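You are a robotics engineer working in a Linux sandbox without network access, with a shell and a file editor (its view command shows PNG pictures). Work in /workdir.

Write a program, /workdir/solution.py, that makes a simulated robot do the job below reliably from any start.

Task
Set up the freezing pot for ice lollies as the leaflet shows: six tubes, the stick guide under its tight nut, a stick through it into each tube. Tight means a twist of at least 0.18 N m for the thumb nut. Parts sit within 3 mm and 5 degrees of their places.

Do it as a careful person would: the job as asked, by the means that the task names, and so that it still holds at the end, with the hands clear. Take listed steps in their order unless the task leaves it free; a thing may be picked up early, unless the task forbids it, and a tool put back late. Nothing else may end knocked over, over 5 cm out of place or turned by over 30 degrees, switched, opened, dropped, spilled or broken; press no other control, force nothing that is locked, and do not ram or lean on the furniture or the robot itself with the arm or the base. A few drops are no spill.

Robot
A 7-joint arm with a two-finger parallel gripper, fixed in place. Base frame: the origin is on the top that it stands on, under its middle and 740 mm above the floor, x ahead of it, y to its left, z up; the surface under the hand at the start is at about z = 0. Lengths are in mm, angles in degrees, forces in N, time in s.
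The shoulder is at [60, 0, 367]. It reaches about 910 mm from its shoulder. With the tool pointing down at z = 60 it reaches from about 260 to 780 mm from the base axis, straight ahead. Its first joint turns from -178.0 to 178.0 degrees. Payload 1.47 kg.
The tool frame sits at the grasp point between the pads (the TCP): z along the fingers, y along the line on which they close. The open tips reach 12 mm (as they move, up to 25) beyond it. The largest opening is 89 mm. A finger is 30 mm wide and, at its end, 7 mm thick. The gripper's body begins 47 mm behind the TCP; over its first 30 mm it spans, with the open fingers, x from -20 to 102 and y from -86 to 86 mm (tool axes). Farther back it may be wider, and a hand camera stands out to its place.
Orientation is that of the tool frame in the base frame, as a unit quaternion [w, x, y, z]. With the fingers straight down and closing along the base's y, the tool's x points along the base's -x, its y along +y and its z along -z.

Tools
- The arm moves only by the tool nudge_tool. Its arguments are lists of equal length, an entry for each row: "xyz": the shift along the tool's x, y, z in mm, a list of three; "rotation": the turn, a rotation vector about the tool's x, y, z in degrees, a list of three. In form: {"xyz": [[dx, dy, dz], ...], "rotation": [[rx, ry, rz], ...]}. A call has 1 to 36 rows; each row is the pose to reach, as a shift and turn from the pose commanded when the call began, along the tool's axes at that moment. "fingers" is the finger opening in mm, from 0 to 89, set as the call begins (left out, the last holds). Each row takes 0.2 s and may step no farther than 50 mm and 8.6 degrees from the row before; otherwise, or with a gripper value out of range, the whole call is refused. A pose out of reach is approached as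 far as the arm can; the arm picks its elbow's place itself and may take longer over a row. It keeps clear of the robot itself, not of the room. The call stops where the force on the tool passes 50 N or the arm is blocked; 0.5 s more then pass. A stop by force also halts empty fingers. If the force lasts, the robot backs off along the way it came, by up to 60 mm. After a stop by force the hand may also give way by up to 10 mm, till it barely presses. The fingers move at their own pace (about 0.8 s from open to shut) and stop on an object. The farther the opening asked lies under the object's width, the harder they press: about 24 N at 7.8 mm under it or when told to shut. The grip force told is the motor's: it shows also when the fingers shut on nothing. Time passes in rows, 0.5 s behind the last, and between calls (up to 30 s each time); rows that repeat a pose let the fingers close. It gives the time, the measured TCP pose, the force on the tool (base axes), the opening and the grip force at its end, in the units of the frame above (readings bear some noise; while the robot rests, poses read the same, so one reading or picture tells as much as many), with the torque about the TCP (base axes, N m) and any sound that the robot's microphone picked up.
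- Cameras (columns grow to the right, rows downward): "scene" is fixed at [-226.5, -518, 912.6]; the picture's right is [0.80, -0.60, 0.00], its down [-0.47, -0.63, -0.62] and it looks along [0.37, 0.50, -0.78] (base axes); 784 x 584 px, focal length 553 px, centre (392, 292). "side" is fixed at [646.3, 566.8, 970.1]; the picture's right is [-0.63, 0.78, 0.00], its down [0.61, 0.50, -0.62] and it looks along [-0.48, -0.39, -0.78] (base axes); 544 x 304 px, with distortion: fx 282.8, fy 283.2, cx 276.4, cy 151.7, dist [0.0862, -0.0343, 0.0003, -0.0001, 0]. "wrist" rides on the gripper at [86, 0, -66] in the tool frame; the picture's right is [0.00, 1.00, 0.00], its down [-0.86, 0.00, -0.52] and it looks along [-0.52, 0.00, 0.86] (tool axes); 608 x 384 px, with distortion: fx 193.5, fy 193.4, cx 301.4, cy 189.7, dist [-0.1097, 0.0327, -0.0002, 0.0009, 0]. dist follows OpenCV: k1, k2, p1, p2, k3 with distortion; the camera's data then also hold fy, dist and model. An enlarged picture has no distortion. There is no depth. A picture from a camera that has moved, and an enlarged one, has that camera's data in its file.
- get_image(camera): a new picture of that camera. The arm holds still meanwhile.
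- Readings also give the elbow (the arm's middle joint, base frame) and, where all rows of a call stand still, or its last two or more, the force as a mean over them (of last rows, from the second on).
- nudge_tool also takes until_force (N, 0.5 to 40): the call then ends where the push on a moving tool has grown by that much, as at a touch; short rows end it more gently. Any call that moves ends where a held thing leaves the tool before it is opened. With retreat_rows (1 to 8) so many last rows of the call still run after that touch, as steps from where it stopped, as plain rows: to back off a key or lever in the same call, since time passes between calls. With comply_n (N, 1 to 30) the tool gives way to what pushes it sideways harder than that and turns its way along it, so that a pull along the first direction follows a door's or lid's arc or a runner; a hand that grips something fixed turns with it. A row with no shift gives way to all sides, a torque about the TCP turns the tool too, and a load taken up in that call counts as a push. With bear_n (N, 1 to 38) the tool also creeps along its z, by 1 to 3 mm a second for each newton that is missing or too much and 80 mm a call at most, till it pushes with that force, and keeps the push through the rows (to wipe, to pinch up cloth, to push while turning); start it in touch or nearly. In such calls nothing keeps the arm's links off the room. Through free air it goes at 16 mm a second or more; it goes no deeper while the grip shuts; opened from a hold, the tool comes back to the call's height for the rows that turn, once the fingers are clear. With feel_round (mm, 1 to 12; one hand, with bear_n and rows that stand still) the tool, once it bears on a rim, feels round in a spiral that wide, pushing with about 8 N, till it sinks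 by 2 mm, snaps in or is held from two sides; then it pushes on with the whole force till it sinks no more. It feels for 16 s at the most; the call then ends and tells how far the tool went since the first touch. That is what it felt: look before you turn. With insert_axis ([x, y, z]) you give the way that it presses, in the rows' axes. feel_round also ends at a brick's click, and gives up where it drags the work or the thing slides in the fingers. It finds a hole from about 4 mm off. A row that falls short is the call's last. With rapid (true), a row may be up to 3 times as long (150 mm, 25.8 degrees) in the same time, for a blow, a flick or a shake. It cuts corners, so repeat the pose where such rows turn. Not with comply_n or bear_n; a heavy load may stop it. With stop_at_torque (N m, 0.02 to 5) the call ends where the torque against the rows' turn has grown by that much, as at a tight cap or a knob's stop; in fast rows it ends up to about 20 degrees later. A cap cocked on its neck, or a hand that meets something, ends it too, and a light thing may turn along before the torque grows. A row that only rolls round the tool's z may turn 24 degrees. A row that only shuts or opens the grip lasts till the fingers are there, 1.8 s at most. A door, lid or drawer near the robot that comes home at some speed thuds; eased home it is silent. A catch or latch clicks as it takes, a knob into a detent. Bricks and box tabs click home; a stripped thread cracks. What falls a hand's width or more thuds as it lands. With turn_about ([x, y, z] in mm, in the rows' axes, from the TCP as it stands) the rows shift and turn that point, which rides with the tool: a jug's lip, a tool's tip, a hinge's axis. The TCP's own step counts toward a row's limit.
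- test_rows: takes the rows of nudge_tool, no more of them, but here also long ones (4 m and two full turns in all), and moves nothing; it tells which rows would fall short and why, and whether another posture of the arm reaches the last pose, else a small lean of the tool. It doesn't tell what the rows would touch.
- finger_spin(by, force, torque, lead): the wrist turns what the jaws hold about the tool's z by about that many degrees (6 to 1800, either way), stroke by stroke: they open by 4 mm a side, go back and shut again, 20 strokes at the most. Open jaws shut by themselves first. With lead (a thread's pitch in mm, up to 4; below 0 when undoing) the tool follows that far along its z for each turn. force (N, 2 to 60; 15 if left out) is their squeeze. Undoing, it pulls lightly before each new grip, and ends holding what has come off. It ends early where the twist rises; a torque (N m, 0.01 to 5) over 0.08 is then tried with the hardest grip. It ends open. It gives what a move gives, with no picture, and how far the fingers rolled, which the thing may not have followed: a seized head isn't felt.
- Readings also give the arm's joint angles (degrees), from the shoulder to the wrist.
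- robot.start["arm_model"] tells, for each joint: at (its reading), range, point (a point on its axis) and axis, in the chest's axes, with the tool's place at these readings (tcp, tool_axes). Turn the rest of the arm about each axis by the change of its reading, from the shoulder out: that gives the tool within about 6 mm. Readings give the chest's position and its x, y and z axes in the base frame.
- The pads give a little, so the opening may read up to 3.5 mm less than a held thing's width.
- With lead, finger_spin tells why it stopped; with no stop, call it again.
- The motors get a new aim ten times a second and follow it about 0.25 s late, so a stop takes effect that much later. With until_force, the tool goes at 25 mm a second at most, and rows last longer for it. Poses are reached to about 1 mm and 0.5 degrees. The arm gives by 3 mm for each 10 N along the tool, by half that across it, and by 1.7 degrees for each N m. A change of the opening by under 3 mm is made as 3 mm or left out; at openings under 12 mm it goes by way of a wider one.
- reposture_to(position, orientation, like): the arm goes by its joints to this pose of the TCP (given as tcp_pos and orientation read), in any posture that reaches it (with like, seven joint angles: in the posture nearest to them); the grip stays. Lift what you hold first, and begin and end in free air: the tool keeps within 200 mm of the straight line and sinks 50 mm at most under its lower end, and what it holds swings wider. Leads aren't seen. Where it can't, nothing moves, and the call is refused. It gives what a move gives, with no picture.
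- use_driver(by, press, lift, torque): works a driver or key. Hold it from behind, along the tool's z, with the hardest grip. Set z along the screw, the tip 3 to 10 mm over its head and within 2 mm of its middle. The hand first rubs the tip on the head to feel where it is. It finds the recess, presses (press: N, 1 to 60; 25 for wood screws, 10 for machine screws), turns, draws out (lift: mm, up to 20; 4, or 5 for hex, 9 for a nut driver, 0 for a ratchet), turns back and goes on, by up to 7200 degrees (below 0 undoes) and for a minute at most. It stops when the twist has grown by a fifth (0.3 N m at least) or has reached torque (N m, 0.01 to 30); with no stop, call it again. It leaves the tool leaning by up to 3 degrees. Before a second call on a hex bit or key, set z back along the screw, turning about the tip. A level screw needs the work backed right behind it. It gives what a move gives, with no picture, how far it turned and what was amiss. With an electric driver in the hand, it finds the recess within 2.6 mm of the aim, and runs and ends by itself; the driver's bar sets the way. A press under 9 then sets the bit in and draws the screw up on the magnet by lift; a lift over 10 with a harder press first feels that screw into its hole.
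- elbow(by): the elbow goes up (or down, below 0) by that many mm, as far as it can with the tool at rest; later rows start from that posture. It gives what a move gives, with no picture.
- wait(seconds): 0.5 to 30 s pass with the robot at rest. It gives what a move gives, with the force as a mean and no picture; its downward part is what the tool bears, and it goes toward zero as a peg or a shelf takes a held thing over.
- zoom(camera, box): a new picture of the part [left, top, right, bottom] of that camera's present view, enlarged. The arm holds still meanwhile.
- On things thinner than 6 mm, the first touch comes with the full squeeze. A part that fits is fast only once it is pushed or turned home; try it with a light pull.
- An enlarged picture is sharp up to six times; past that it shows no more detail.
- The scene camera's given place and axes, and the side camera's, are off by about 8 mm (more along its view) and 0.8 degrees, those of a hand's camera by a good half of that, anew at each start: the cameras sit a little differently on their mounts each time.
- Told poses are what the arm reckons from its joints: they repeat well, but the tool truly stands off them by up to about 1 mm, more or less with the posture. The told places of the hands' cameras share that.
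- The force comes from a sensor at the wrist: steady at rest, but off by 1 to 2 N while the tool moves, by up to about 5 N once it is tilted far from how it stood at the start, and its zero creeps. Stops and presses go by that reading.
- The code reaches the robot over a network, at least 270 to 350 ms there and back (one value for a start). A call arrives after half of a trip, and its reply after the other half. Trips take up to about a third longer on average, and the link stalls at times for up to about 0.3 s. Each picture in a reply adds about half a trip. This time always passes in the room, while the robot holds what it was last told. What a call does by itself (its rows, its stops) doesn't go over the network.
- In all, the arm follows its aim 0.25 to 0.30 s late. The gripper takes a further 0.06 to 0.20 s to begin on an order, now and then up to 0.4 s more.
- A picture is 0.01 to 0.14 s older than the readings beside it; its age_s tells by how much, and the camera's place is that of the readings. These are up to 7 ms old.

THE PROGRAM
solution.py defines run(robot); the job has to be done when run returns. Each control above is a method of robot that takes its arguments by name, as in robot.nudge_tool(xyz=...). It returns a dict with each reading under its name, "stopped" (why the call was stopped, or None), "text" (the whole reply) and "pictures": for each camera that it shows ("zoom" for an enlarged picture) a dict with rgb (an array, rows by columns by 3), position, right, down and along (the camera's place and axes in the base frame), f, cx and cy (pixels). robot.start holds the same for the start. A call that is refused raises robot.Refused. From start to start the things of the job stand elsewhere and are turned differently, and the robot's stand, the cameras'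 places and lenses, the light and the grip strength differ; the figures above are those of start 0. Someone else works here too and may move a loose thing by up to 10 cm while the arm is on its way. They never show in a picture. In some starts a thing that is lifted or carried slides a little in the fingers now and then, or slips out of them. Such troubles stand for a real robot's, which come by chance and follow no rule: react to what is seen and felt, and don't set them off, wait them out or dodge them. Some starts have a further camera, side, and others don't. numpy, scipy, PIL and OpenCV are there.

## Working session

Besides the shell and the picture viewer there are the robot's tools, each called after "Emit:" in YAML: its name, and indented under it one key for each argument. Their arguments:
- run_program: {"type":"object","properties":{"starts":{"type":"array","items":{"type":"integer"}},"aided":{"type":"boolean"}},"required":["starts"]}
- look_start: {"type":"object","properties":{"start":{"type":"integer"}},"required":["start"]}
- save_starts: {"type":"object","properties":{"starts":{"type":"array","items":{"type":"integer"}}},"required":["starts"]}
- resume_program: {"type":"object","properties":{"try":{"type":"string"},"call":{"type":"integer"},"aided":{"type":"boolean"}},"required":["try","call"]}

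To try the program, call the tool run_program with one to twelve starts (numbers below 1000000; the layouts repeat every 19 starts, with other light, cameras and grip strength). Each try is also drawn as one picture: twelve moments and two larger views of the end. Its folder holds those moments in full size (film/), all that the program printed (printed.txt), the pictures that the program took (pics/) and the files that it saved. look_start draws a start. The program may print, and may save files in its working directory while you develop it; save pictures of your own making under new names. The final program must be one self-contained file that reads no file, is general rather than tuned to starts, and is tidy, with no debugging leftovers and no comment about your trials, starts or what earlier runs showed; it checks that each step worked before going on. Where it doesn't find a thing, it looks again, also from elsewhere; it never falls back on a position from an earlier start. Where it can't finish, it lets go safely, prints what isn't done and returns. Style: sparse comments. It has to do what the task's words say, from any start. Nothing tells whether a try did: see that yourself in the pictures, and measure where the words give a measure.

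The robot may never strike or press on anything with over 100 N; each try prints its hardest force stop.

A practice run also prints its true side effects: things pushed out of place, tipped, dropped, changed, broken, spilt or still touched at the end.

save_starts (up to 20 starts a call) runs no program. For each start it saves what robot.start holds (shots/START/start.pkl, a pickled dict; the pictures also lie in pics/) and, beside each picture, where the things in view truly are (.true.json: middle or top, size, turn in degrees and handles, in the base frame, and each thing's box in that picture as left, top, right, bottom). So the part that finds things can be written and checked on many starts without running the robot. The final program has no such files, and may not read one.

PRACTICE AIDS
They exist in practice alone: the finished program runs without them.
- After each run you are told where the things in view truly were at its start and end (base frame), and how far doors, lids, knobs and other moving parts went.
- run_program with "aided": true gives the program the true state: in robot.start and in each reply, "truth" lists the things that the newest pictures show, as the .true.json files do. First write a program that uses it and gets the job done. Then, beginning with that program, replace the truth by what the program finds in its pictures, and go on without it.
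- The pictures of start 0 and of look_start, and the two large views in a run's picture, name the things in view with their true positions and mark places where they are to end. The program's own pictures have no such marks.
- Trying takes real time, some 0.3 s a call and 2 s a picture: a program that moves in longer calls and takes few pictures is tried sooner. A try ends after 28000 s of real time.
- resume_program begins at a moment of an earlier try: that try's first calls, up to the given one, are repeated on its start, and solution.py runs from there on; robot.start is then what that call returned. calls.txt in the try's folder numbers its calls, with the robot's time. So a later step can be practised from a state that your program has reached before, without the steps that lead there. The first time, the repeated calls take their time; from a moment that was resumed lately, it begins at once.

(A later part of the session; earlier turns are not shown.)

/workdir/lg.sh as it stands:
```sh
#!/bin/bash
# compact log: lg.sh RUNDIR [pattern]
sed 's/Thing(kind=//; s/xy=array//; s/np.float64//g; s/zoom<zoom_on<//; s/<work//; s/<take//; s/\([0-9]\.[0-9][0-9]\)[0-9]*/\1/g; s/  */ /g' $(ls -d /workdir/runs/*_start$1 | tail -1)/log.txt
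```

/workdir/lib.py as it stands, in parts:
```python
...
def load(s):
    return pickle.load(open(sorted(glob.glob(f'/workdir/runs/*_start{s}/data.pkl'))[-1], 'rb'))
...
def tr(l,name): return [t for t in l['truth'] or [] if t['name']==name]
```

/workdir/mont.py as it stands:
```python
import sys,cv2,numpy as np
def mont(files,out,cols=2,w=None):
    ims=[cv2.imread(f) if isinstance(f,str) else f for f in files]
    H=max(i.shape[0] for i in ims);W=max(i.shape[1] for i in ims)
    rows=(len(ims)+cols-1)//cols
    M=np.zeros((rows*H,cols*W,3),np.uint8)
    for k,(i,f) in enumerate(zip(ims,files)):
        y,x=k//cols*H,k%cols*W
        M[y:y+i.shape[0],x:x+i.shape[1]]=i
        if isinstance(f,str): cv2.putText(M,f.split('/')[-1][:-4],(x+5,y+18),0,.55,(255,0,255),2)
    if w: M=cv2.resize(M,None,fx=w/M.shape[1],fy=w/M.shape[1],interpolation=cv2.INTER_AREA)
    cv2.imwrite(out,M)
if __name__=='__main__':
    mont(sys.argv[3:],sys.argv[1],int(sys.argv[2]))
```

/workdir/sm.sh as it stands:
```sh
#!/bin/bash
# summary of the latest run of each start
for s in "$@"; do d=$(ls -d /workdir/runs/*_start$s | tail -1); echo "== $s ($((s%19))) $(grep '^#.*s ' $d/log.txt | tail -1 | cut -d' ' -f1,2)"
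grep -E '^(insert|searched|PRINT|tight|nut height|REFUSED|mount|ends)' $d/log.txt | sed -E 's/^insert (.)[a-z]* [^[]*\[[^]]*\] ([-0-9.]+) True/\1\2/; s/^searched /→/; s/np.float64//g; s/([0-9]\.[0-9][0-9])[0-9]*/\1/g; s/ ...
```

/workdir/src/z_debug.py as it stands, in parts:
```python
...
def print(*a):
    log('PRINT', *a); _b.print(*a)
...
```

Emit:
run_program:
  starts: [95,98,99,102,103,104]
  aided: true

```text
start 95: the program ran to its end; ended at 1104 s after 596 calls; force stops 0; side effects: none; picture: runs/026_start95/film.png
truly, at the start (base frame, mm): freezing pot middle [393.0, 31.0, 56.0], turned 169.0 degrees; lolly tube middle [499.0, 285.0, 38.0], turned -112.0 degrees; lolly tube middle [215.0, 125.0, 38.0], turned 127.0 degrees; lolly tube middle [168.0, 536.0, 38.0], turned 52.0 degrees; lolly tube middle [292.0, 226.0, 38.0], turned -58.0 degrees; lolly tube middle [104.0, 332.0, 13.0], turned 80.0 degrees; lolly tube middle [347.0, 198.0, 38.0], turned 94.0 degrees; stick guide middle [424.0, -226.0, 6.0], turned 90.0 degrees; bamboo stick middle [211.0, -402.0, 68.0], turned -96.0 degrees; bamboo stick middle [207.0, -446.0, 68.0], turned -96.0 degrees; bamboo stick middle [256.0, -407.0, 68.0], turned -96.0 degrees; bamboo stick middle [252.0, -450.0, 68.0], turned -96.0 degrees; bamboo stick middle [301.0, -411.0, 68.0], turned -96.0 degrees; bamboo stick middle [297.0, -455.0, 68.0], turned -96.0 degrees; thumb nut middle [180.0, -27.0, 7.0], turned -96.0 degrees; leaflet middle [642.0, 126.0, 133.0], turned -90.0 degrees
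truly, at the end (base frame, mm): freezing pot middle [393.0, 31.0, 56.0], turned 169.0 degrees; lolly tube middle [411.0, -22.0, 46.0], turned 155.0 degrees; lolly tube middle [356.0, -12.0, 46.0], turned 112.0 degrees; lolly tube middle [430.0, 73.0, 46.0], turned -2.0 degrees; lolly tube middle [374.0, 84.0, 46.0], turned -132.0 degrees; lolly tube middle [448.0, 20.0, 46.0], turned 50.0 degrees; lolly tube middle [338.0, 41.0, 46.0], turned 72.0 degrees; stick guide middle [393.0, 31.0, 92.0], turned -11.0 degrees; bamboo stick middle [211.0, -402.0, 68.0], turned -96.0 degrees; bamboo stick middle [207.0, -446.0, 68.0], turned -96.0 degrees; bamboo stick middle [252.0, -450.0, 68.0], turned -96.0 degrees; thumb nut middle [172.0, -44.0, 16.0], turned 1.0 degrees
Trouble: staged drop
Trouble: staged drop
Trouble: the fingers missed the nut
Trouble: the fingers missed the nut
Trouble: the fingers missed the nut
Trouble: the fingers missed the nut
Trouble: the fingers missed the nut
Trouble: the fingers missed the nut
Trouble: the fingers missed the nut
Trouble: the fingers missed the nut
Trouble: the hand cannot get at the nut
Not done: put the nut on (1x), tighten the nut (1x), put a stick in (6x)

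start 98: the program ran to its end; ended at 1224 s after 711 calls; force stops 0; side effects: none; picture: runs/026_start98/film.png
truly, at the start (base frame, mm): freezing pot middle [384.0, 139.0, 56.0], turned -4.0 degrees; lolly tube middle [650.0, 86.0, 38.0], turned 12.0 degrees; lolly tube middle [629.0, 15.0, 38.0], turned 67.0 degrees; lolly tube middle [600.0, 429.0, 38.0], turned -120.0 degrees; lolly tube middle [799.0, 188.0, 38.0], turned -125.0 degrees; lolly tube middle [540.0, 59.0, 38.0], turned -155.0 degrees; lolly tube middle [517.0, 394.0, 38.0], turned 32.0 degrees; stick guide middle [233.0, -26.0, 6.0], turned -135.0 degrees; bamboo stick middle [193.0, -299.0, 68.0], turned -112.0 degrees; bamboo stick middle [177.0, -340.0, 68.0], turned -112.0 degrees; bamboo stick middle [235.0, -316.0, 68.0], turned -112.0 degrees; bamboo stick middle [218.0, -357.0, 68.0], turned -112.0 degrees; bamboo stick middle [276.0, -333.0, 68.0], turned -112.0 degrees; bamboo stick middle [260.0, -374.0, 68.0], turned -112.0 degrees; thumb nut middle [513.0, 289.0, 7.0], turned -96.0 degrees; stick block middle [226.0, -336.0, 19.0], turned -112.0 degrees
truly, at the end (base frame, mm): freezing pot middle [385.0, 139.0, 56.0], turned -4.0 degrees; lolly tube middle [354.0, 93.0, 46.0], turned 26.0 degrees; lolly tube middle [359.0, 190.0, 46.0], turned 56.0 degrees; lolly tube middle [416.0, 186.0, 46.0], turned -137.0 degrees; lolly tube middle [440.0, 136.0, 46.0], turned -21.0 degrees; lolly tube middle [329.0, 144.0, 46.0], turned -142.0 degrees; lolly tube middle [409.0, 90.0, 46.0], turned -49.0 degrees; stick guide middle [384.0, 139.0, 92.0], turned -123.0 degrees; bamboo stick middle [193.0, -299.0, 68.0], turned -112.0 degrees; bamboo stick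 middle [177.0, -340.0, 68.0], turned -112.0 degrees; bamboo stick middle [235.0, -316.0, 68.0], turned -112.0 degrees; bamboo stick middle [218.0, -357.0, 68.0], turned -112.0 degrees; bamboo stick middle [276.0, -333.0, 68.0], turned -112.0 degrees; bamboo stick middle [260.0, -374.0, 68.0], turned -112.0 degrees; thumb nut middle [388.0, 194.0, 63.0], turned -134.0 degrees; tube block middle [665.0, 269.0, 16.0], turned -135.0 degrees
Trouble: staged drop
Trouble: the fingers met something on the way to the guide
Trouble: staged drop
Trouble: no nut was found that the hand can get at
Trouble: no nut was found that the hand can get at
Trouble: no nut was found that the hand can get at
Trouble: no nut was found that the hand can get at
Trouble: no nut was found that the hand can get at
Trouble: no nut was found that the hand can get at
Trouble: no nut was found that the hand can get at
Trouble: no nut was found that the hand can get at
Trouble: no nut was found that the hand can get at
Not done: put the nut on (1x), tighten the nut (1x), put a stick in (6x)

start 99: the program ran to its end; ended at 1739 s after 890 calls; force stops 0; side effects: none; picture: runs/026_start99/film.png
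truly, at the start (base frame, mm): freezing pot middle [308.0, 196.0, 56.0], turned -11.0 degrees; lolly tube middle [251.0, 355.0, 38.0], turned 45.0 degrees; lolly tube middle [58.0, 582.0, 38.0], turned 179.0 degrees; lolly tube middle [360.0, 680.0, 38.0], turned -118.0 degrees; lolly tube middle [278.0, 432.0, 38.0], turned -176.0 degrees; lolly tube middle [359.0, 415.0, 38.0], turned 149.0 degrees; lolly tube middle [118.0, 518.0, 38.0], turned -137.0 degrees; stick guide middle [241.0, -53.0, 6.0], turned -92.0 degrees; bamboo stick middle [245.0, -171.0, 68.0], turned -127.0 degrees; bamboo stick middle [219.0, -206.0, 68.0], turned -127.0 degrees; bamboo stick middle [281.0, -198.0, 68.0], turned -127.0 degrees; bamboo stick middle [255.0, -233.0, 68.0], turned -127.0 degrees; bamboo stick middle [317.0, -224.0, 68.0], turned -127.0 degrees; bamboo stick middle [291.0, -260.0, 68.0], turned -127.0 degrees; thumb nut middle [383.0, 542.0, 7.0], turned 167.0 degrees; tube block middle [280.0, 560.0, 16.0], turned -90.0 degrees
truly, at the end (base frame, mm): freezing pot middle [308.0, 196.0, 56.0], turned -11.0 degrees; lolly tube middle [270.0, 154.0, 46.0], turned 23.0 degrees; lolly tube middle [326.0, 144.0, 46.0], turned 167.0 degrees; lolly tube middle [289.0, 250.0, 46.0], turned -95.0 degrees; lolly tube middle [363.0, 186.0, 46.0], turned -117.0 degrees; lolly tube middle [252.0, 207.0, 46.0], turned 122.0 degrees; lolly tube middle [345.0, 239.0, 46.0], turned -97.0 degrees; stick guide middle [307.0, 196.0, 91.0], turned -71.0 degrees; bamboo stick middle [271.0, 154.0, 72.0], turned -46.0 degrees; bamboo stick middle [325.0, 144.0, 72.0], turned -77.0 degrees; bamboo stick middle [252.0, 206.0, 72.0], turned -46.0 degrees; bamboo stick middle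 [362.0, 186.0, 72.0], turned -58.0 degrees; bamboo stick middle [289.0, 250.0, 72.0], turned -35.0 degrees; bamboo stick middle [344.0, 239.0, 72.0], turned -38.0 degrees; thumb nut middle [308.0, 196.0, 104.0], turned -116.0 degrees; leaflet middle [616.0, 217.0, 133.0], turned -79.0 degrees
Trouble: the held thing left the tool; the commanded pose is now the measured one
Trouble: a move did not arrive (stopped in row 7: the held thing left the tool; the commanded pose is now the measured one)
Trouble: the held thing left the tool; the commanded pose is now the measured one
Trouble: staged drop
Trouble: the held thing left the tool; the commanded pose is now the measured one
Trouble: staged drop
Trouble: staged drop
Trouble: staged drop
Trouble: the held thing left the tool; the commanded pose is now the measured one
Done.

start 102: the program ran to its end; ended at 1220 s after 611 calls; force stops 0; side effects: none; picture: runs/026_start102/film.png
truly, at the start (base frame, mm): freezing pot middle [344.0, 175.0, 56.0], turned 89.0 degrees; lolly tube middle [209.0, 353.0, 38.0], turned -136.0 degrees; lolly tube middle [466.0, 704.0, 38.0], turned -161.0 degrees; lolly tube middle [325.0, 314.0, 38.0], turned 96.0 degrees; lolly tube middle [282.0, 388.0, 38.0], turned 99.0 degrees; lolly tube middle [177.0, 594.0, 38.0], turned 175.0 degrees; lolly tube middle [192.0, 154.0, 38.0], turned 24.0 degrees; stick guide middle [290.0, -53.0, 6.0], turned -92.0 degrees; bamboo stick middle [240.0, -192.0, 68.0], turned -96.0 degrees; bamboo stick middle [236.0, -236.0, 68.0], turned -96.0 degrees; bamboo stick middle [285.0, -197.0, 68.0], turned -96.0 degrees; bamboo stick middle [280.0, -240.0, 68.0], turned -96.0 degrees; bamboo stick middle [330.0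, -201.0, 68.0], turned -96.0 degrees; bamboo stick middle [325.0, -245.0, 68.0], turned -96.0 degrees; thumb nut middle [117.0, 390.0, 7.0], turned -50.0 degrees; leaflet middle [575.0, 273.0, 133.0], turned -90.0 degrees
truly, at the end (base frame, mm): freezing pot middle [344.0, 175.0, 56.0], turned 89.0 degrees; lolly tube middle [393.0, 147.0, 46.0], turned 175.0 degrees; lolly tube middle [393.0, 201.0, 46.0], turned -71.0 degrees; lolly tube middle [296.0, 149.0, 46.0], turned 77.0 degrees; lolly tube middle [296.0, 203.0, 46.0], turned 54.0 degrees; lolly tube middle [347.0, 231.0, 46.0], turned 151.0 degrees; lolly tube middle [342.0, 119.0, 46.0], turned -10.0 degrees; stick guide middle [345.0, 175.0, 91.0], turned -93.0 degrees; bamboo stick middle [297.0, 205.0, 72.0], turned -103.0 degrees; bamboo stick middle [395.0, 201.0, 72.0], turned -14.0 degrees; bamboo stick middle [342.0, 119.0, 72.0], turned -43.0 degrees; bamboo stick middle [392.0, 144.0, 72.0], turned -43.0 degrees; bamboo stick middle [295.0, 149.0, 72.0], turned -48.0 degrees; bamboo stick middle [347.0, 231.0, 72.0], turned -12.0 degrees; thumb nut middle [344.0, 175.0, 104.0], turned -117.0 degrees; leaflet middle [575.0, 273.0, 133.0], turned -90.0 degrees
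Trouble: the fingers met something on the way to the guide
Trouble: staged drop
Trouble: a move did not arrive (stopped in row 5: the held thing left the tool; the commanded pose is now the measured one)
Trouble: staged drop
Trouble: staged drop
Trouble: staged drop
Done.

start 103: the program ran to its end; ended at 1400 s after 720 calls; force stops 0; side effects: none; picture: runs/026_start103/film.png
truly, at the start (base frame, mm): freezing pot middle [382.0, 114.0, 56.0], turned -34.0 degrees; lolly tube middle [121.0, 342.0, 38.0], turned 133.0 degrees; lolly tube middle [226.0, 281.0, 38.0], turned 2.0 degrees; lolly tube middle [183.0, 569.0, 38.0], turned -89.0 degrees; lolly tube middle [322.0, 309.0, 38.0], turned -93.0 degrees; lolly tube middle [438.0, 457.0, 38.0], turned 138.0 degrees; lolly tube middle [401.0, 387.0, 38.0], turned 46.0 degrees; stick guide middle [245.0, -125.0, 6.0], turned -59.0 degrees; bamboo stick middle [183.0, -318.0, 68.0], turned -56.0 degrees; bamboo stick middle [207.0, -354.0, 68.0], turned -56.0 degrees; bamboo stick middle [220.0, -293.0, 68.0], turned -56.0 degrees; bamboo stick middle [245.0, -329.0, 68.0], turned -56.0 degrees; bamboo stick middle [258.0, -268.0, 68.0], turned -56.0 degrees; bamboo stick middle [282.0, -304.0, 68.0], turned -56.0 degrees; thumb nut middle [188.0, 196.0, 7.0], turned 100.0 degrees; stick block middle [232.0, -311.0, 19.0], turned -56.0 degrees
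truly, at the end (base frame, mm): freezing pot middle [383.0, 114.0, 56.0], turned -34.0 degrees; lolly tube middle [387.0, 169.0, 46.0], turned 111.0 degrees; lolly tube middle [337.0, 145.0, 46.0], turned -56.0 degrees; lolly tube middle [434.0, 138.0, 46.0], turned -142.0 degrees; lolly tube middle [333.0, 90.0, 46.0], turned -124.0 degrees; lolly tube middle [429.0, 82.0, 46.0], turned 88.0 degrees; lolly tube middle [379.0, 59.0, 46.0], turned 55.0 degrees; stick guide middle [383.0, 114.0, 91.0], turned -34.0 degrees; bamboo stick middle [428.0, 82.0, 72.0], turned 13.0 degrees; bamboo stick middle [434.0, 138.0, 72.0], turned 25.0 degrees; bamboo stick middle [378.0, 58.0, 72.0], turned 4.0 degrees; bamboo stick middle [386.0, 169.0, 72.0], turned 36.0 degrees; bamboo stick middle [337.0, 145.0, 72.0], turned -176.0 degrees; bamboo stick middle [333.0, 89.0, 72.0], turned 26.0 degrees; thumb nut middle [383.0, 114.0, 104.0], turned -2.0 degrees; leaflet middle [648.0, 165.0, 133.0], turned -88.0 degrees
Trouble: staged drop
Trouble: staged drop
Trouble: staged drop
Trouble: the fingers missed the fallen stick
Trouble: staged drop
Trouble: staged drop
Done.

start 104: the program ran to its end; ended at 965 s after 511 calls; force stops 0; side effects: none; picture: runs/026_start104/film.png
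truly, at the start (base frame, mm): freezing pot middle [441.0, -64.0, 56.0], turned -26.0 degrees; lolly tube middle [431.0, 306.0, 38.0], turned -142.0 degrees; lolly tube middle [411.0, 364.0, 38.0], turned -90.0 degrees; lolly tube middle [508.0, 158.0, 38.0], turned -114.0 degrees; lolly tube middle [405.0, 209.0, 38.0], turned 42.0 degrees; lolly tube middle [451.0, 176.0, 38.0], turned -173.0 degrees; lolly tube middle [489.0, 276.0, 38.0], turned -161.0 degrees; stick guide middle [281.0, 156.0, 6.0], turned -25.0 degrees; bamboo stick middle [205.0, -226.0, 68.0], turned -107.0 degrees; bamboo stick middle [192.0, -268.0, 68.0], turned -107.0 degrees; bamboo stick middle [248.0, -239.0, 68.0], turned -107.0 degrees; bamboo stick middle [235.0, -281.0, 68.0], turned -107.0 degrees; bamboo stick middle [291.0, -252.0, 68.0], turned -107.0 degrees; bamboo stick middle [279.0, -294.0, 68.0], turned -107.0 degrees; thumb nut middle [730.0, 250.0, 7.0], turned 55.0 degrees; leaflet middle [650.0, -207.0, 133.0], turned -139.0 degrees
truly, at the end (base frame, mm): freezing pot middle [441.0, -64.0, 56.0], turned -26.0 degrees; lolly tube middle [488.0, -32.0, 46.0], turned -144.0 degrees; lolly tube middle [491.0, -88.0, 46.0], turned -142.0 degrees; lolly tube middle [391.0, -40.0, 46.0], turned -144.0 degrees; lolly tube middle [437.0, -8.0, 46.0], turned 62.0 degrees; lolly tube middle [395.0, -96.0, 46.0], turned 167.0 degrees; lolly tube middle [445.0, -120.0, 46.0], turned 111.0 degrees; stick guide middle [441.0, -64.0, 92.0], turned -85.0 degrees; bamboo stick middle [205.0, -226.0, 68.0], turned -107.0 degrees; bamboo stick middle [248.0, -239.0, 68.0], turned -107.0 degrees; bamboo stick middle [291.0, -252.0, 68.0], turned -107.0 degrees; thumb nut middle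 [730.0, 250.0, 7.0], turned 55.0 degrees; tube block middle [629.0, 304.0, 16.0], turned -135.0 degrees
Trouble: staged drop
Trouble: the hand cannot get at the nut
Trouble: the hand cannot get at the nut
Trouble: the hand cannot get at the nut
Trouble: the hand cannot get at the nut
Trouble: the hand cannot get at the nut
Trouble: the hand cannot get at the nut
Trouble: the hand cannot get at the nut
Trouble: the hand cannot get at the nut
Trouble: the hand cannot get at the nut
Trouble: the hand cannot get at the nut
Not done: put the nut on (1x), tighten the nut (1x), put a stick in (6x)
```

```bash
cd /workdir && ./lg.sh 104 | grep -B9 -m1 "cannot get at the nut" | cut -c1-200; ./lg.sh 102 | grep -B8 -m1 "met something" | cut -c1-200;  ./lg.sh 98 | grep -B6 -m1 "met something" | cut -c1-200; ./sm.sh 99 102 103 | cut -c1-900
```

```text
#206 412s swing<travel<travel<look_at_pot<fit_guide [390.5,-38.8,220.0,-25.2,0.1,0.0] F[0.0,-0.5,0.1] T0.0 w88.8 [-6,-17,-1,154,0,43,19] 
#207 pic51 look_at_pot<fit_guide [('g pot',[441,-64,56],-26,0),(' tube',[391,-40,46],-144,0)]
covered 'pot', ([441.3 , -63.94]), yaw=(-25.17), z=0.0, slope=0.0) 0.72 0.0 1.0 [0. 0. 0. 0. 0. 0.]
#208 416s grip<hover<pick<pick [391.0,-39.0,219.9,-25.2,-0.1,-0.0] F[0.0,-0.3,0.1] T0.01 w49.9 [-6,-17,-1,153,0,43,19] 
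#209 418s swing<travel<travel<hover<pick [628.5,68.3,252.2,-2.7,0.0,-0.2] F[-0.2,-0.6,0.1] T-0.01 w49.9 [7,24,0,98,0,58,10] 
#210 421s swing<travel<travel<hover<pick [727.5,249.1,175.6,19.9,0.1,-0.1] F[-0.1,-0.3,0.4] T-0.01 w49.9 [20,64,2,44,-2,73,1] 
#211 422s swing<travel<travel<hover<pick [726.0,248.6,126.5,19.9,-0.1,-0.1] F[0.2,-0.5,-0.6] T-0.01 w49.9 [20,67,2,46,-2,67,1] 
#212 pic52 look_at<hover<pick [('b nut',[730,250,7],55,0)]
close 'nut', ([727., 250.]), yaw=(0.0), z=0.0, slope=0.0) -> [728.9 250.72] 4.0 0.97 0.94
PRINT Trouble: the hand cannot get at the nut
pot 'pot', ([344.2 , 174.82]), yaw=(-32.01), z=0.0, slope=0.0) 0.81 {0, 1, 2, 3, 4, 5} set()
#150 307s swing<travel<travel<hover<pick [291.8,-52.0,175.2,25.5,0.1,0.3] F[-0.2,0.4,0.4] T-0.01 w38.5 [-13,-32,1,174,1,38,-39] 
#151 308s swing<travel<travel<hover<pick [292.0,-51.7,118.7,25.7,-0.1,-0.1] F[-0.4,0.3,0.5] T-0.01 w38.5 [-13,-15,1,176,1,19,-39] 
#152 pic38 look_at<hover<pick [('guide',[290,-53,6],-92,0)]
close 'guide', ([292., -52.]), yaw=(25.71), z=0.0, slope=0.0) -> [289.65 -52.76] 27.6 1.0 1.0
#153 311s move<pick<pick [289.9,-52.6,119.1,27.4,-0.0,-0.1] F[-0.2,0.4,0.5] T-0.01 w88.9 [-13,-15,1,176,0,19,-40] 
#154 314s move<pick<pick [289.7,-52.8,51.0,27.4,-0.0,-0.1] F[-0.1,0.1,0.4] T0.0 w88.9 [-12,11,-2,173,-3,-4,-38] 
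#155 316s feel<pick<pick [289.5,-52.1,24.3,27.9,0.0,0.1] F[-0.2,0.1,1.4] T0.0 w88.9 [-12,21,-2,171,-3,-12,-38] stopped in row 7: the force on the tool changed by as much a 
PRINT Trouble: the fingers met something on the way to the guide
#194 364s swing<travel<travel<hover<pick [291.5,-44.0,127.5,-8.6,-0.2,0.1] F[0.1,0.1,0.3] T0.01 w36.4 [-10,-18,-1,176,0,23,-2] 
#195 pic48 look_at<hover<pick [('guide',[238,-36,6],-128,0)]
close 'guide', ([236., -36.]), yaw=(51.42), z=0.0, slope=0.0) -> [236.76 -36.1 ] 52.4 0.94 0.85
#196 366s move<pick<pick [292.9,-43.5,127.9,-7.5,-0.1,0.1] F[-0.1,0.2,0.1] T0.01 w36.4 [-10,-18,-1,176,0,22,-3] 
#197 369s move<pick<pick [292.5,-43.6,59.5,-7.5,-0.1,0.1] F[-0.3,0.2,0.0] T0.0 w36.4 [-11,8,2,174,4,-1,-6] 
#198 371s feel<pick<pick [291.8,-43.6,36.3,-7.5,-0.1,-0.0] F[-0.1,0.5,1.1] T0.01 w36.4 [-12,16,2,172,4,-8,-6] stopped in row 7: the force on the tool changed by as much a 
PRINT Trouble: the fingers met something on the way to the guide
== 99 (4) #890 1739s
cal [1. 0.98 1. 1. 1. ] [0.21 0.33];t1.6;t-0.7;!! the held thing left the tool; the commanded pose is now the measured one;!! a move did not arrive (stopped in row 7: the held thing left the tool; the commanded pose is now the measur;t-0.8;t-0.4;ends {(-21.22): np.float32(2.50), (158.77): np.float32(4.71)};t-0.5;ends {(-20.98): np.float32(4.37), (159.01): np.float32(2.61)};t-0.2;!! the held thing left the tool; the commanded pose is now the measured one;g0.0;!! staged drop;n6.3;→-0.2;tight [0.31];nut height -1.05;s-0.4;s-0.5;!! the held thing left the tool; the commanded pose is now the measured one;!! staged drop;!! staged drop;!! staged drop;!! the held thing left the tool; the commanded pose is now the measured one;s0.7;s-0.7;s0.0;s0.1;PRINT Done.;
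== 102 (7) #611 1220s
cal [1. 1. 1. 1. 1.] [0.35 0.3 ];t-0.1;t-0.5;t0.1;t0.1;t0.1;t-0.3;!! the fingers met something on the way to the guide;!! staged drop;g0.1;!! a move did not arrive (stopped in row 5: the held thing left the tool; the commanded pose is now the measur;!! staged drop;tight [0.3];nut height -1.25;s-0.1;s0.0;!! staged drop;!! staged drop;s-0.1;s-0.2;s0.1;PRINT Done.;
== 103 (8) #720 1399s
cal [1. 1. 1. 1. 1.] [0.05 0.14];t-0.3;t-0.3;t0.0;t0.1;t-0.1;t-0.3;!! staged drop;g0.3;!! staged drop;n5.7;→0.3;tight [0.29];nut height -1.35;!! staged drop;!! the fingers missed the fallen stick;!! staged drop;s0.1;s-0.3;s-0.4;!! staged drop;s-0.5;s-0.1;s-0.2;PRINT Done.;
```

```bash
cd /workdir && for s in 102 98; do ./lg.sh $s | grep -A5 "^close 'guide'" | cut -c1-175; done; echo; grep -h "feel<pick" runs/02*/log.txt | grep "stopped in" | cut -c1-160
```

```text
close 'guide', ([292., -52.]), yaw=(25.71), z=0.0, slope=0.0) -> [289.65 -52.76] 27.6 1.0 1.0
#153 311s move<pick<pick [289.9,-52.6,119.1,27.4,-0.0,-0.1] F[-0.2,0.4,0.5] T-0.01 w88.9 [-13,-15,1,176,0,19,-40] 
#154 314s move<pick<pick [289.7,-52.8,51.0,27.4,-0.0,-0.1] F[-0.1,0.1,0.4] T0.0 w88.9 [-12,11,-2,173,-3,-4,-38] 
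#155 316s feel<pick<pick [289.5,-52.1,24.3,27.9,0.0,0.1] F[-0.2,0.1,1.4] T0.0 w88.9 [-12,21,-2,171,-3,-12,-38] stopped in row 7: the force on the tool changed by as much a 
PRINT Trouble: the fingers met something on the way to the guide

--
close 'guide', ([240., -24.]), yaw=(25.71), z=0.0, slope=0.0) -> [239.65 -24.48] 29.9 0.98 0.87
#186 372s move<pick<pick [288.0,3.1,127.9,29.8,0.1,-0.0] F[0.0,0.5,0.3] T-0.01 w36.0 [1,-20,-1,178,-1,23,-29] 
#187 374s move<pick<pick [288.3,2.9,60.1,29.9,0.1,-0.0] F[-0.1,0.5,0.4] T-0.01 w36.0 [0,7,1,175,2,-2,-31] 
#188 376s feel<pick<pick [287.9,3.5,27.8,29.9,0.1,-0.0] F[0.1,0.6,0.5] T-0.02 w36.0 [0,20,2,172,2,-12,-31] 
#189 378s grip<pick<pick [288.0,3.5,28.0,29.9,0.1,-0.0] F[-0.2,0.7,1.4] T-0.02 w18.5 [0,19,2,173,2,-12,-31] 
#190 380s move<pick<pick [287.9,3.5,127.5,29.8,0.1,-0.0] F[0.0,0.4,-0.1] T-0.01 w18.5 [3,-20,-3,178,-3,23,-27] 
--
close 'guide', ([388., -56.]), yaw=(42.85), z=0.0, slope=0.0) -> [385.46 -54.12] 46.9 1.0 1.0
#225 442s move<pick<pick [384.7,-54.6,119.4,-13.1,-0.1,0.1] F[0.0,0.4,0.4] T-0.02 w88.5 [-9,1,-1,158,0,21,3] 
#226 444s move<pick<pick [385.5,-54.7,51.9,-13.2,-0.1,0.1] F[-0.1,0.6,0.4] T0.0 w88.5 [-9,18,0,156,2,7,2] 
#227 446s feel<pick<pick [385.0,-53.9,19.2,-12.7,0.1,-0.2] F[-0.1,0.6,0.5] T0.0 w88.5 [-8,26,0,154,2,0,2] 
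#228 449s grip<pick<pick [385.4,-53.9,19.7,-12.9,0.3,-0.2] F[-0.5,0.9,8.4] T-0.04 w76.3 [-8,26,0,154,2,0,2] 
#229 452s move<pick<pick [385.5,-53.2,118.4,-12.7,0.3,-0.2] F[-0.1,0.5,-0.3] T0.0 w76.3 [-7,2,-3,158,0,20,4] 
close 'guide', ([232., -28.]), yaw=(42.85), z=0.0, slope=0.0) -> [232.43 -26.72] 45.7 0.99 0.85
#158 304s move<pick<pick [287.0,-40.6,127.7,-14.5,0.0,-0.2] F[-0.2,0.1,-0.1] T0.0 w36.0 [-10,-20,0,177,0,23,5] 
#159 306s move<pick<pick [286.9,-40.5,59.6,-14.5,0.0,-0.2] F[-0.1,0.1,0.2] T0.0 w35.7 [-8,7,-3,175,-5,-2,8] 
#160 308s feel<pick<pick [286.8,-40.5,28.0,-14.0,-0.0,0.3] F[0.0,-0.1,0.2] T0.0 w35.7 [-10,19,-2,172,-6,-12,8] 
#161 310s grip<pick<pick [286.8,-40.5,28.1,-14.0,-0.0,0.3] F[0.1,0.1,0.2] T0.0 w18.5 [-10,19,-2,172,-6,-12,8] 
#162 312s move<pick<pick [287.3,-40.5,128.9,-14.0,-0.0,0.3] F[-0.1,0.1,-0.5] T0.0 w17.5 [-16,-20,8,177,8,23,-2] 
--
close 'guide', ([236., -36.]), yaw=(51.42), z=0.0, slope=0.0) -> [236.76 -36.1 ] 52.4 0.94 0.85
#196 366s move<pick<pick [292.9,-43.5,127.9,-7.5,-0.1,0.1] F[-0.1,0.2,0.1] T0.01 w36.4 [-10,-18,-1,176,0,22,-3] 
#197 369s move<pick<pick [292.5,-43.6,59.5,-7.5,-0.1,0.1] F[-0.3,0.2,0.0] T0.0 w36.4 [-11,8,2,174,4,-1,-6] 
#198 371s feel<pick<pick [291.8,-43.6,36.3,-7.5,-0.1,-0.0] F[-0.1,0.5,1.1] T0.01 w36.4 [-12,16,2,172,4,-8,-6] stopped in row 7: the force on the tool changed by as much a 
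PRINT Trouble: the fingers met something on the way to the guide

--
close 'guide', ([ 308., -104.]), yaw=(51.42), z=0.0, slope=0.0) -> [ 308.13 -101.9 ] 49.5 1.0 1.0
#230 425s move<pick<pick [307.8,-101.7,118.5,-10.2,-0.2,-0.1] F[0.1,0.1,-0.1] T0.02 w88.9 [-22,-9,0,170,-1,19,-12] 
#231 427s move<pick<pick [308.2,-101.9,51.2,-10.2,-0.2,-0.1] F[0.0,0.4,0.2] T0.0 w88.9 [-22,13,-1,167,-1,0,-11] 
#232 429s feel<pick<pick [308.3,-101.9,19.1,-10.7,0.1,-0.1] F[-0.2,-0.1,0.0] T0.0 w88.9 [-22,23,0,165,-1,-8,-11] 
#233 431s grip<pick<pick [308.4,-101.7,19.6,-10.9,0.3,0.3] F[-0.2,-0.1,1.8] T-0.02 w76.3 [-23,23,0,165,-1,-8,-11] 
#234 433s move<pick<pick [307.5,-101.6,118.9,-10.9,0.2,0.3] F[-0.2,0.2,-0.5] T0.0 w76.3 [-26,-9,5,170,3,19,-14] 

#444 884s feel<pick<raise_up<take [385.2,24.4,24.8,-54.8,0.3,0.0] F[-0.1,0.4,1.2] T-0.01 w28.0 [5,24,-1,155,-1,0,60] stopped in row 19: the force on the tool ch
#461 920s feel<pick<raise_up<take [365.4,391.4,27.3,51.8,50.1,-0.0] F[-0.2,0.1,0.7] T-0.03 w28.0 [52,58,0,138,0,-66,0] stopped in row 20: the force on the tool 
#501 998s feel<pick<raise_up<take [393.5,426.1,24.9,52.1,-0.2,-0.1] F[-0.4,0.2,0.8] T-0.01 w28.5 [52,44,0,109,-1,27,0] stopped in row 20: the force on the tool 
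#557 1113s feel<pick<raise_up<take [391.8,424.4,24.9,51.4,-0.1,0.0] F[-0.1,0.5,0.4] T-0.01 w27.5 [50,44,2,110,-3,27,2] stopped in row 19: the force on the tool 
#571 1144s feel<pick<raise_up<take [359.8,384.9,27.2,51.6,50.0,0.2] F[-0.2,0.0,0.7] T-0.01 w28.0 [52,58,0,139,0,-67,0] stopped in row 19: the force on the tool 
#613 1230s feel<pick<raise_up<take [392.5,426.3,25.2,52.1,-0.1,0.3] F[-0.3,0.5,0.9] T-0.01 w28.5 [51,44,1,109,-1,27,0] stopped in row 19: the force on the tool 
#627 1261s feel<pick<raise_up<take [359.9,386.3,27.5,52.0,50.1,0.2] F[-0.1,0.0,0.4] T-0.02 w28.0 [52,58,0,139,0,-67,0] stopped in row 20: the force on the tool 
#155 316s feel<pick<pick<take [289.5,-52.1,24.3,27.9,0.0,0.1] F[-0.2,0.1,1.4] T0.0 w88.9 [-12,21,-2,171,-3,-12,-38] stopped in row 7: the force on the tool chan
#491 988s feel<pick<pick<raise_up [274.7,21.7,25.4,-97.0,-0.3,-0.2] F[-0.4,0.0,1.2] T0.0 w28.0 [4,20,1,174,0,-14,102] stopped in row 19: the force on the tool c
#507 1025s feel<pick<pick<raise_up [472.2,-116.8,28.0,-16.3,49.9,0.1] F[-0.7,-1.2,3.0] T0.16 w28.0 [-16,60,0,148,0,-77,0] stopped in row 19: the force on the to
#434 838s feel<pick<pick<raise_up [120.3,269.4,27.4,69.4,-9.8,-0.2] F[-0.3,0.0,-0.8] T0.01 w28.0 [74,21,2,157,1,12,6] stopped in row 19: the force on the tool c
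#473 914s feel<pick<pick<raise_up [116.1,281.2,25.1,57.0,-0.2,-0.0] F[0.1,-0.4,-0.7] T0.01 w27.5 [79,22,0,162,-1,-4,22] stopped in row 19: the force on the tool
#518 1004s feel<pick<pick<raise_up [482.3,-225.3,25.1,-28.4,0.2,-0.2] F[0.1,0.0,-0.1] T0.01 w27.5 [-28,37,0,124,0,19,0] stopped in row 19: the force on the tool
#531 1034s feel<pick<pick<raise_up [438.3,-200.6,27.7,-27.9,50.0,-0.1] F[-1.7,2.1,-0.6] T-0.11 w28.0 [-28,60,0,148,0,-78,0] stopped in row 19: the force on the 
#198 371s feel<pick<pick<take [291.8,-43.6,36.3,-7.5,-0.1,-0.0] F[-0.1,0.5,1.1] T0.01 w36.4 [-12,16,2,172,4,-8,-6] stopped in row 7: the force on the tool chang
#621 1202s feel<pick<pick<raise_up [415.0,-15.0,25.5,65.0,-0.0,0.0] F[0.4,-0.1,0.1] T-0.01 w27.6 [-2,26,0,150,1,4,-68] stopped in row 20: the force on the tool 
#661 1280s feel<pick<pick<raise_up [414.2,-16.4,25.5,65.1,-0.1,-0.1] F[0.5,0.0,0.7] T0.0 w27.6 [-2,26,0,150,0,4,-68] stopped in row 19: the force on the tool ch
#701 1358s feel<pick<pick<raise_up [414.4,-16.0,25.6,65.1,0.1,-0.1] F[0.1,0.2,0.3] T0.01 w27.6 [-2,26,0,150,2,4,-69] stopped in row 19: the force on the tool ch
#742 1441s feel<pick<pick<raise_up [442.4,-72.5,25.6,-19.7,0.2,0.0] F[0.3,0.1,0.4] T-0.01 w27.9 [-10,28,0,143,1,8,8] stopped in row 19: the force on the tool ch
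#755 1472s feel<pick<pick<raise_up [463.5,-146.2,28.0,-19.5,50.1,-0.2] F[-0.2,0.4,1.6] T-0.04 w27.9 [-20,60,0,147,0,-78,0] stopped in row 19: the force on the t
#795 1550s feel<pick<pick<raise_up [508.4,-162.2,25.5,-18.9,0.1,0.0] F[0.3,0.6,-0.1] T0.0 w27.6 [-20,36,0,125,0,19,-1] stopped in row 19: the force on the tool 
#808 1580s feel<pick<pick<raise_up [462.2,-146.2,28.1,-19.6,49.7,-0.4] F[0.0,-0.1,1.1] T0.0 w27.9 [-20,60,0,148,0,-77,0] stopped in row 20: the force on the too
```

```bash
cd /workdir && ./lg.sh 95 | grep -E "STAGED|close 'nut|grip<pick" | tail -24 | cut -c1-150; ./lg.sh 98 | grep -E "STAGED"; python - <<'E'
from lib import *
ims=[]
D=load(95); I=[i for i,l in enumerate(D['log']) if l['tag'].startswith('zoom<zoom_on<look_at<') and any(t['name']=='thumb nut' and t['tilt']>45 for t in l['truth'])]
for i in I[:4]: ims.append(D['log'][i]['pic']['rgb'][...,::-1].copy())
D=load(98); I=[i for i,l in enumerate(D['log']) if 'look_at_pot' in l['tag']]
ims.append(D['log'][I[-1]]['pic']['rgb'][...,::-1].copy()); print(tr(D['log'][I[-1]],'thumb nut'))
ims.append(cv2.imread(sorted(glob.glob('runs/026_start98/film/*'))[-1]))
mont([cv2.resize(i,None,fx=500/max(i.shape),fy=500/max(i.shape)) for i in ims],'/tmp/a.png',3)
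for s in 95,98,99,102,103: print(s,[(t['centre'],t['tilt']) for t in load(s)['truth'] if t['name'] in('thumb nut','stick guide') and t['tilt']>3][:6])
E
```

```text
#302 588s grip<pick<pick [171.7,-45.1,31.9,-10.0,-29.9,-0.1] F[-0.2,0.2,-0.1] T-0.01 w14.1 [-18,17,-1,169,-10,24,2] 
#303 590s grip<pick<pick [171.7,-45.1,31.9,-10.0,-29.9,-0.1] F[-0.3,0.0,-0.4] T-0.01 w49.6 [-18,17,-1,169,-10,24,2] 
close 'nut', ([169., -47.]), yaw=(0.0), z=0.0, slope=0.0) -> [168.96 -43.73] -5.0 0.61 0.58
#339 653s grip<pick<pick [175.7,-45.8,31.2,-19.9,-20.0,0.0] F[-0.7,0.2,0.1] T-0.01 w14.1 [-20,14,-1,176,-1,10,0] 
#340 655s grip<pick<pick [175.8,-45.8,31.1,-19.9,-20.0,0.0] F[-0.6,0.2,0.1] T-0.01 w49.6 [-20,14,-1,176,-1,10,0] 
close 'nut', ([169., -44.]), yaw=(0.0), z=0.0, slope=0.0) -> [169.09 -44.22] 13.1 0.67 0.51
#376 718s grip<pick<pick [175.8,-45.4,32.0,-9.6,-20.0,0.2] F[-0.3,-0.2,-0.1] T-0.02 w14.1 [-17,13,-5,176,-17,11,5] 
#377 720s grip<pick<pick [175.5,-45.3,32.0,-9.7,-20.0,0.0] F[-0.5,0.0,-0.3] T-0.02 w49.6 [-17,13,-5,176,-17,10,5] 
close 'nut', ([172., -47.]), yaw=(0.0), z=0.0, slope=0.0) -> [166.21 -43.33] 4.4 0.61 0.55
#413 783s grip<pick<pick [171.5,-44.5,32.3,-10.2,-29.9,-0.3] F[-0.5,0.0,0.0] T-0.02 w14.1 [-17,17,-2,169,-10,24,2] 
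#414 784s grip<pick<pick [171.5,-44.5,32.2,-10.2,-30.0,-0.2] F[-0.4,0.0,-0.1] T-0.02 w49.6 [-17,17,-2,169,-10,24,2] 
close 'nut', ([169., -44.]), yaw=(0.0), z=0.0, slope=0.0) -> [165.95 -43.39] 0.7 0.61 0.57
#450 848s grip<pick<pick [171.8,-44.0,32.4,-9.8,-30.1,0.1] F[-0.4,0.1,-0.2] T-0.03 w14.1 [-17,17,-1,169,-9,24,1] 
#451 849s grip<pick<pick [171.8,-44.0,32.3,-9.8,-30.1,0.1] F[-0.6,0.0,-0.1] T-0.01 w49.6 [-17,17,-1,169,-9,24,1] 
close 'nut', ([169., -44.]), yaw=(0.0), z=0.0, slope=0.0) -> [167.05 -41.98] -13.3 0.62 0.55
#487 912s grip<pick<pick [172.3,-43.1,31.6,-10.0,-30.0,0.1] F[-0.5,0.0,-0.1] T-0.05 w14.1 [-16,17,-1,169,-8,24,1] 
#488 913s grip<pick<pick [172.3,-43.1,31.6,-10.0,-30.0,0.1] F[-0.7,-0.2,0.0] T-0.04 w49.6 [-16,17,-1,169,-8,24,1] 
close 'nut', ([169., -44.]), yaw=(0.0), z=0.0, slope=0.0) -> [168.42 -42.34] 10.4 0.61 0.51
#524 977s grip<pick<pick [174.8,-44.8,31.4,-20.1,-20.0,0.1] F[-0.8,-0.2,0.2] T-0.04 w14.1 [-20,13,-1,176,0,10,-1] 
#525 979s grip<pick<pick [174.8,-44.8,31.4,-20.1,-20.0,0.1] F[-0.8,-0.2,-0.1] T-0.04 w49.6 [-20,13,-1,176,0,10,-1] 
close 'nut', ([172., -47.]), yaw=(0.0), z=0.0, slope=0.0) -> [164.44 -44.82] 3.8 0.64 0.56
#561 1041s grip<pick<pick [171.0,-44.5,31.9,0.3,-30.0,-0.0] F[-0.4,0.0,0.0] T-0.02 w14.1 [-15,17,-1,169,-19,24,4] 
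#562 1043s grip<pick<pick [171.0,-44.5,31.9,0.2,-30.0,-0.1] F[-0.6,-0.3,-0.1] T-0.02 w49.6 [-15,17,-1,169,-19,24,4] 
close 'nut', ([169., -44.]), yaw=(0.0), z=0.0, slope=0.0) -> [165.19 -43.45] -5.6 0.66 0.54
STAGED drop guide lift [286. -40. 108. -14. -0. 0.]
STAGED drop nut transit [390. 171. 220. 23. 0. 0.]
[{'name': 'thumb nut', 'centre': [388.0, 194.0, 63.0], 'size': [33.0, 33.0, 14.0], 'yaw': -134.0, 'tilt': 0, 'foot_top_z': [56.0, 70.0]}]
95 [([462.0, -172.0, 6.0], 180), ([337.0, 43.0, 206.0], 180), ([392.0, 30.0, 156.0], 180), ([393.0, 31.0, 92.0], 180), ([172.0, -48.0, 17.0], 90), ([171.0, -45.0, 16.0], 90)]
98 []
99 [([381.0, 341.0, 7.0], 180), ([260.0, 160.0, 200.0], 180), ([304.0, 194.0, 157.0], 180), ([308.0, 196.0, 112.0], 180), ([308.0, 196.0, 104.0], 180)]
102 []
103 [([331.0, 96.0, 199.0], 180), ([384.0, 114.0, 157.0], 180), ([382.0, 114.0, 112.0], 180), ([383.0, 114.0, 104.0], 180)]
```

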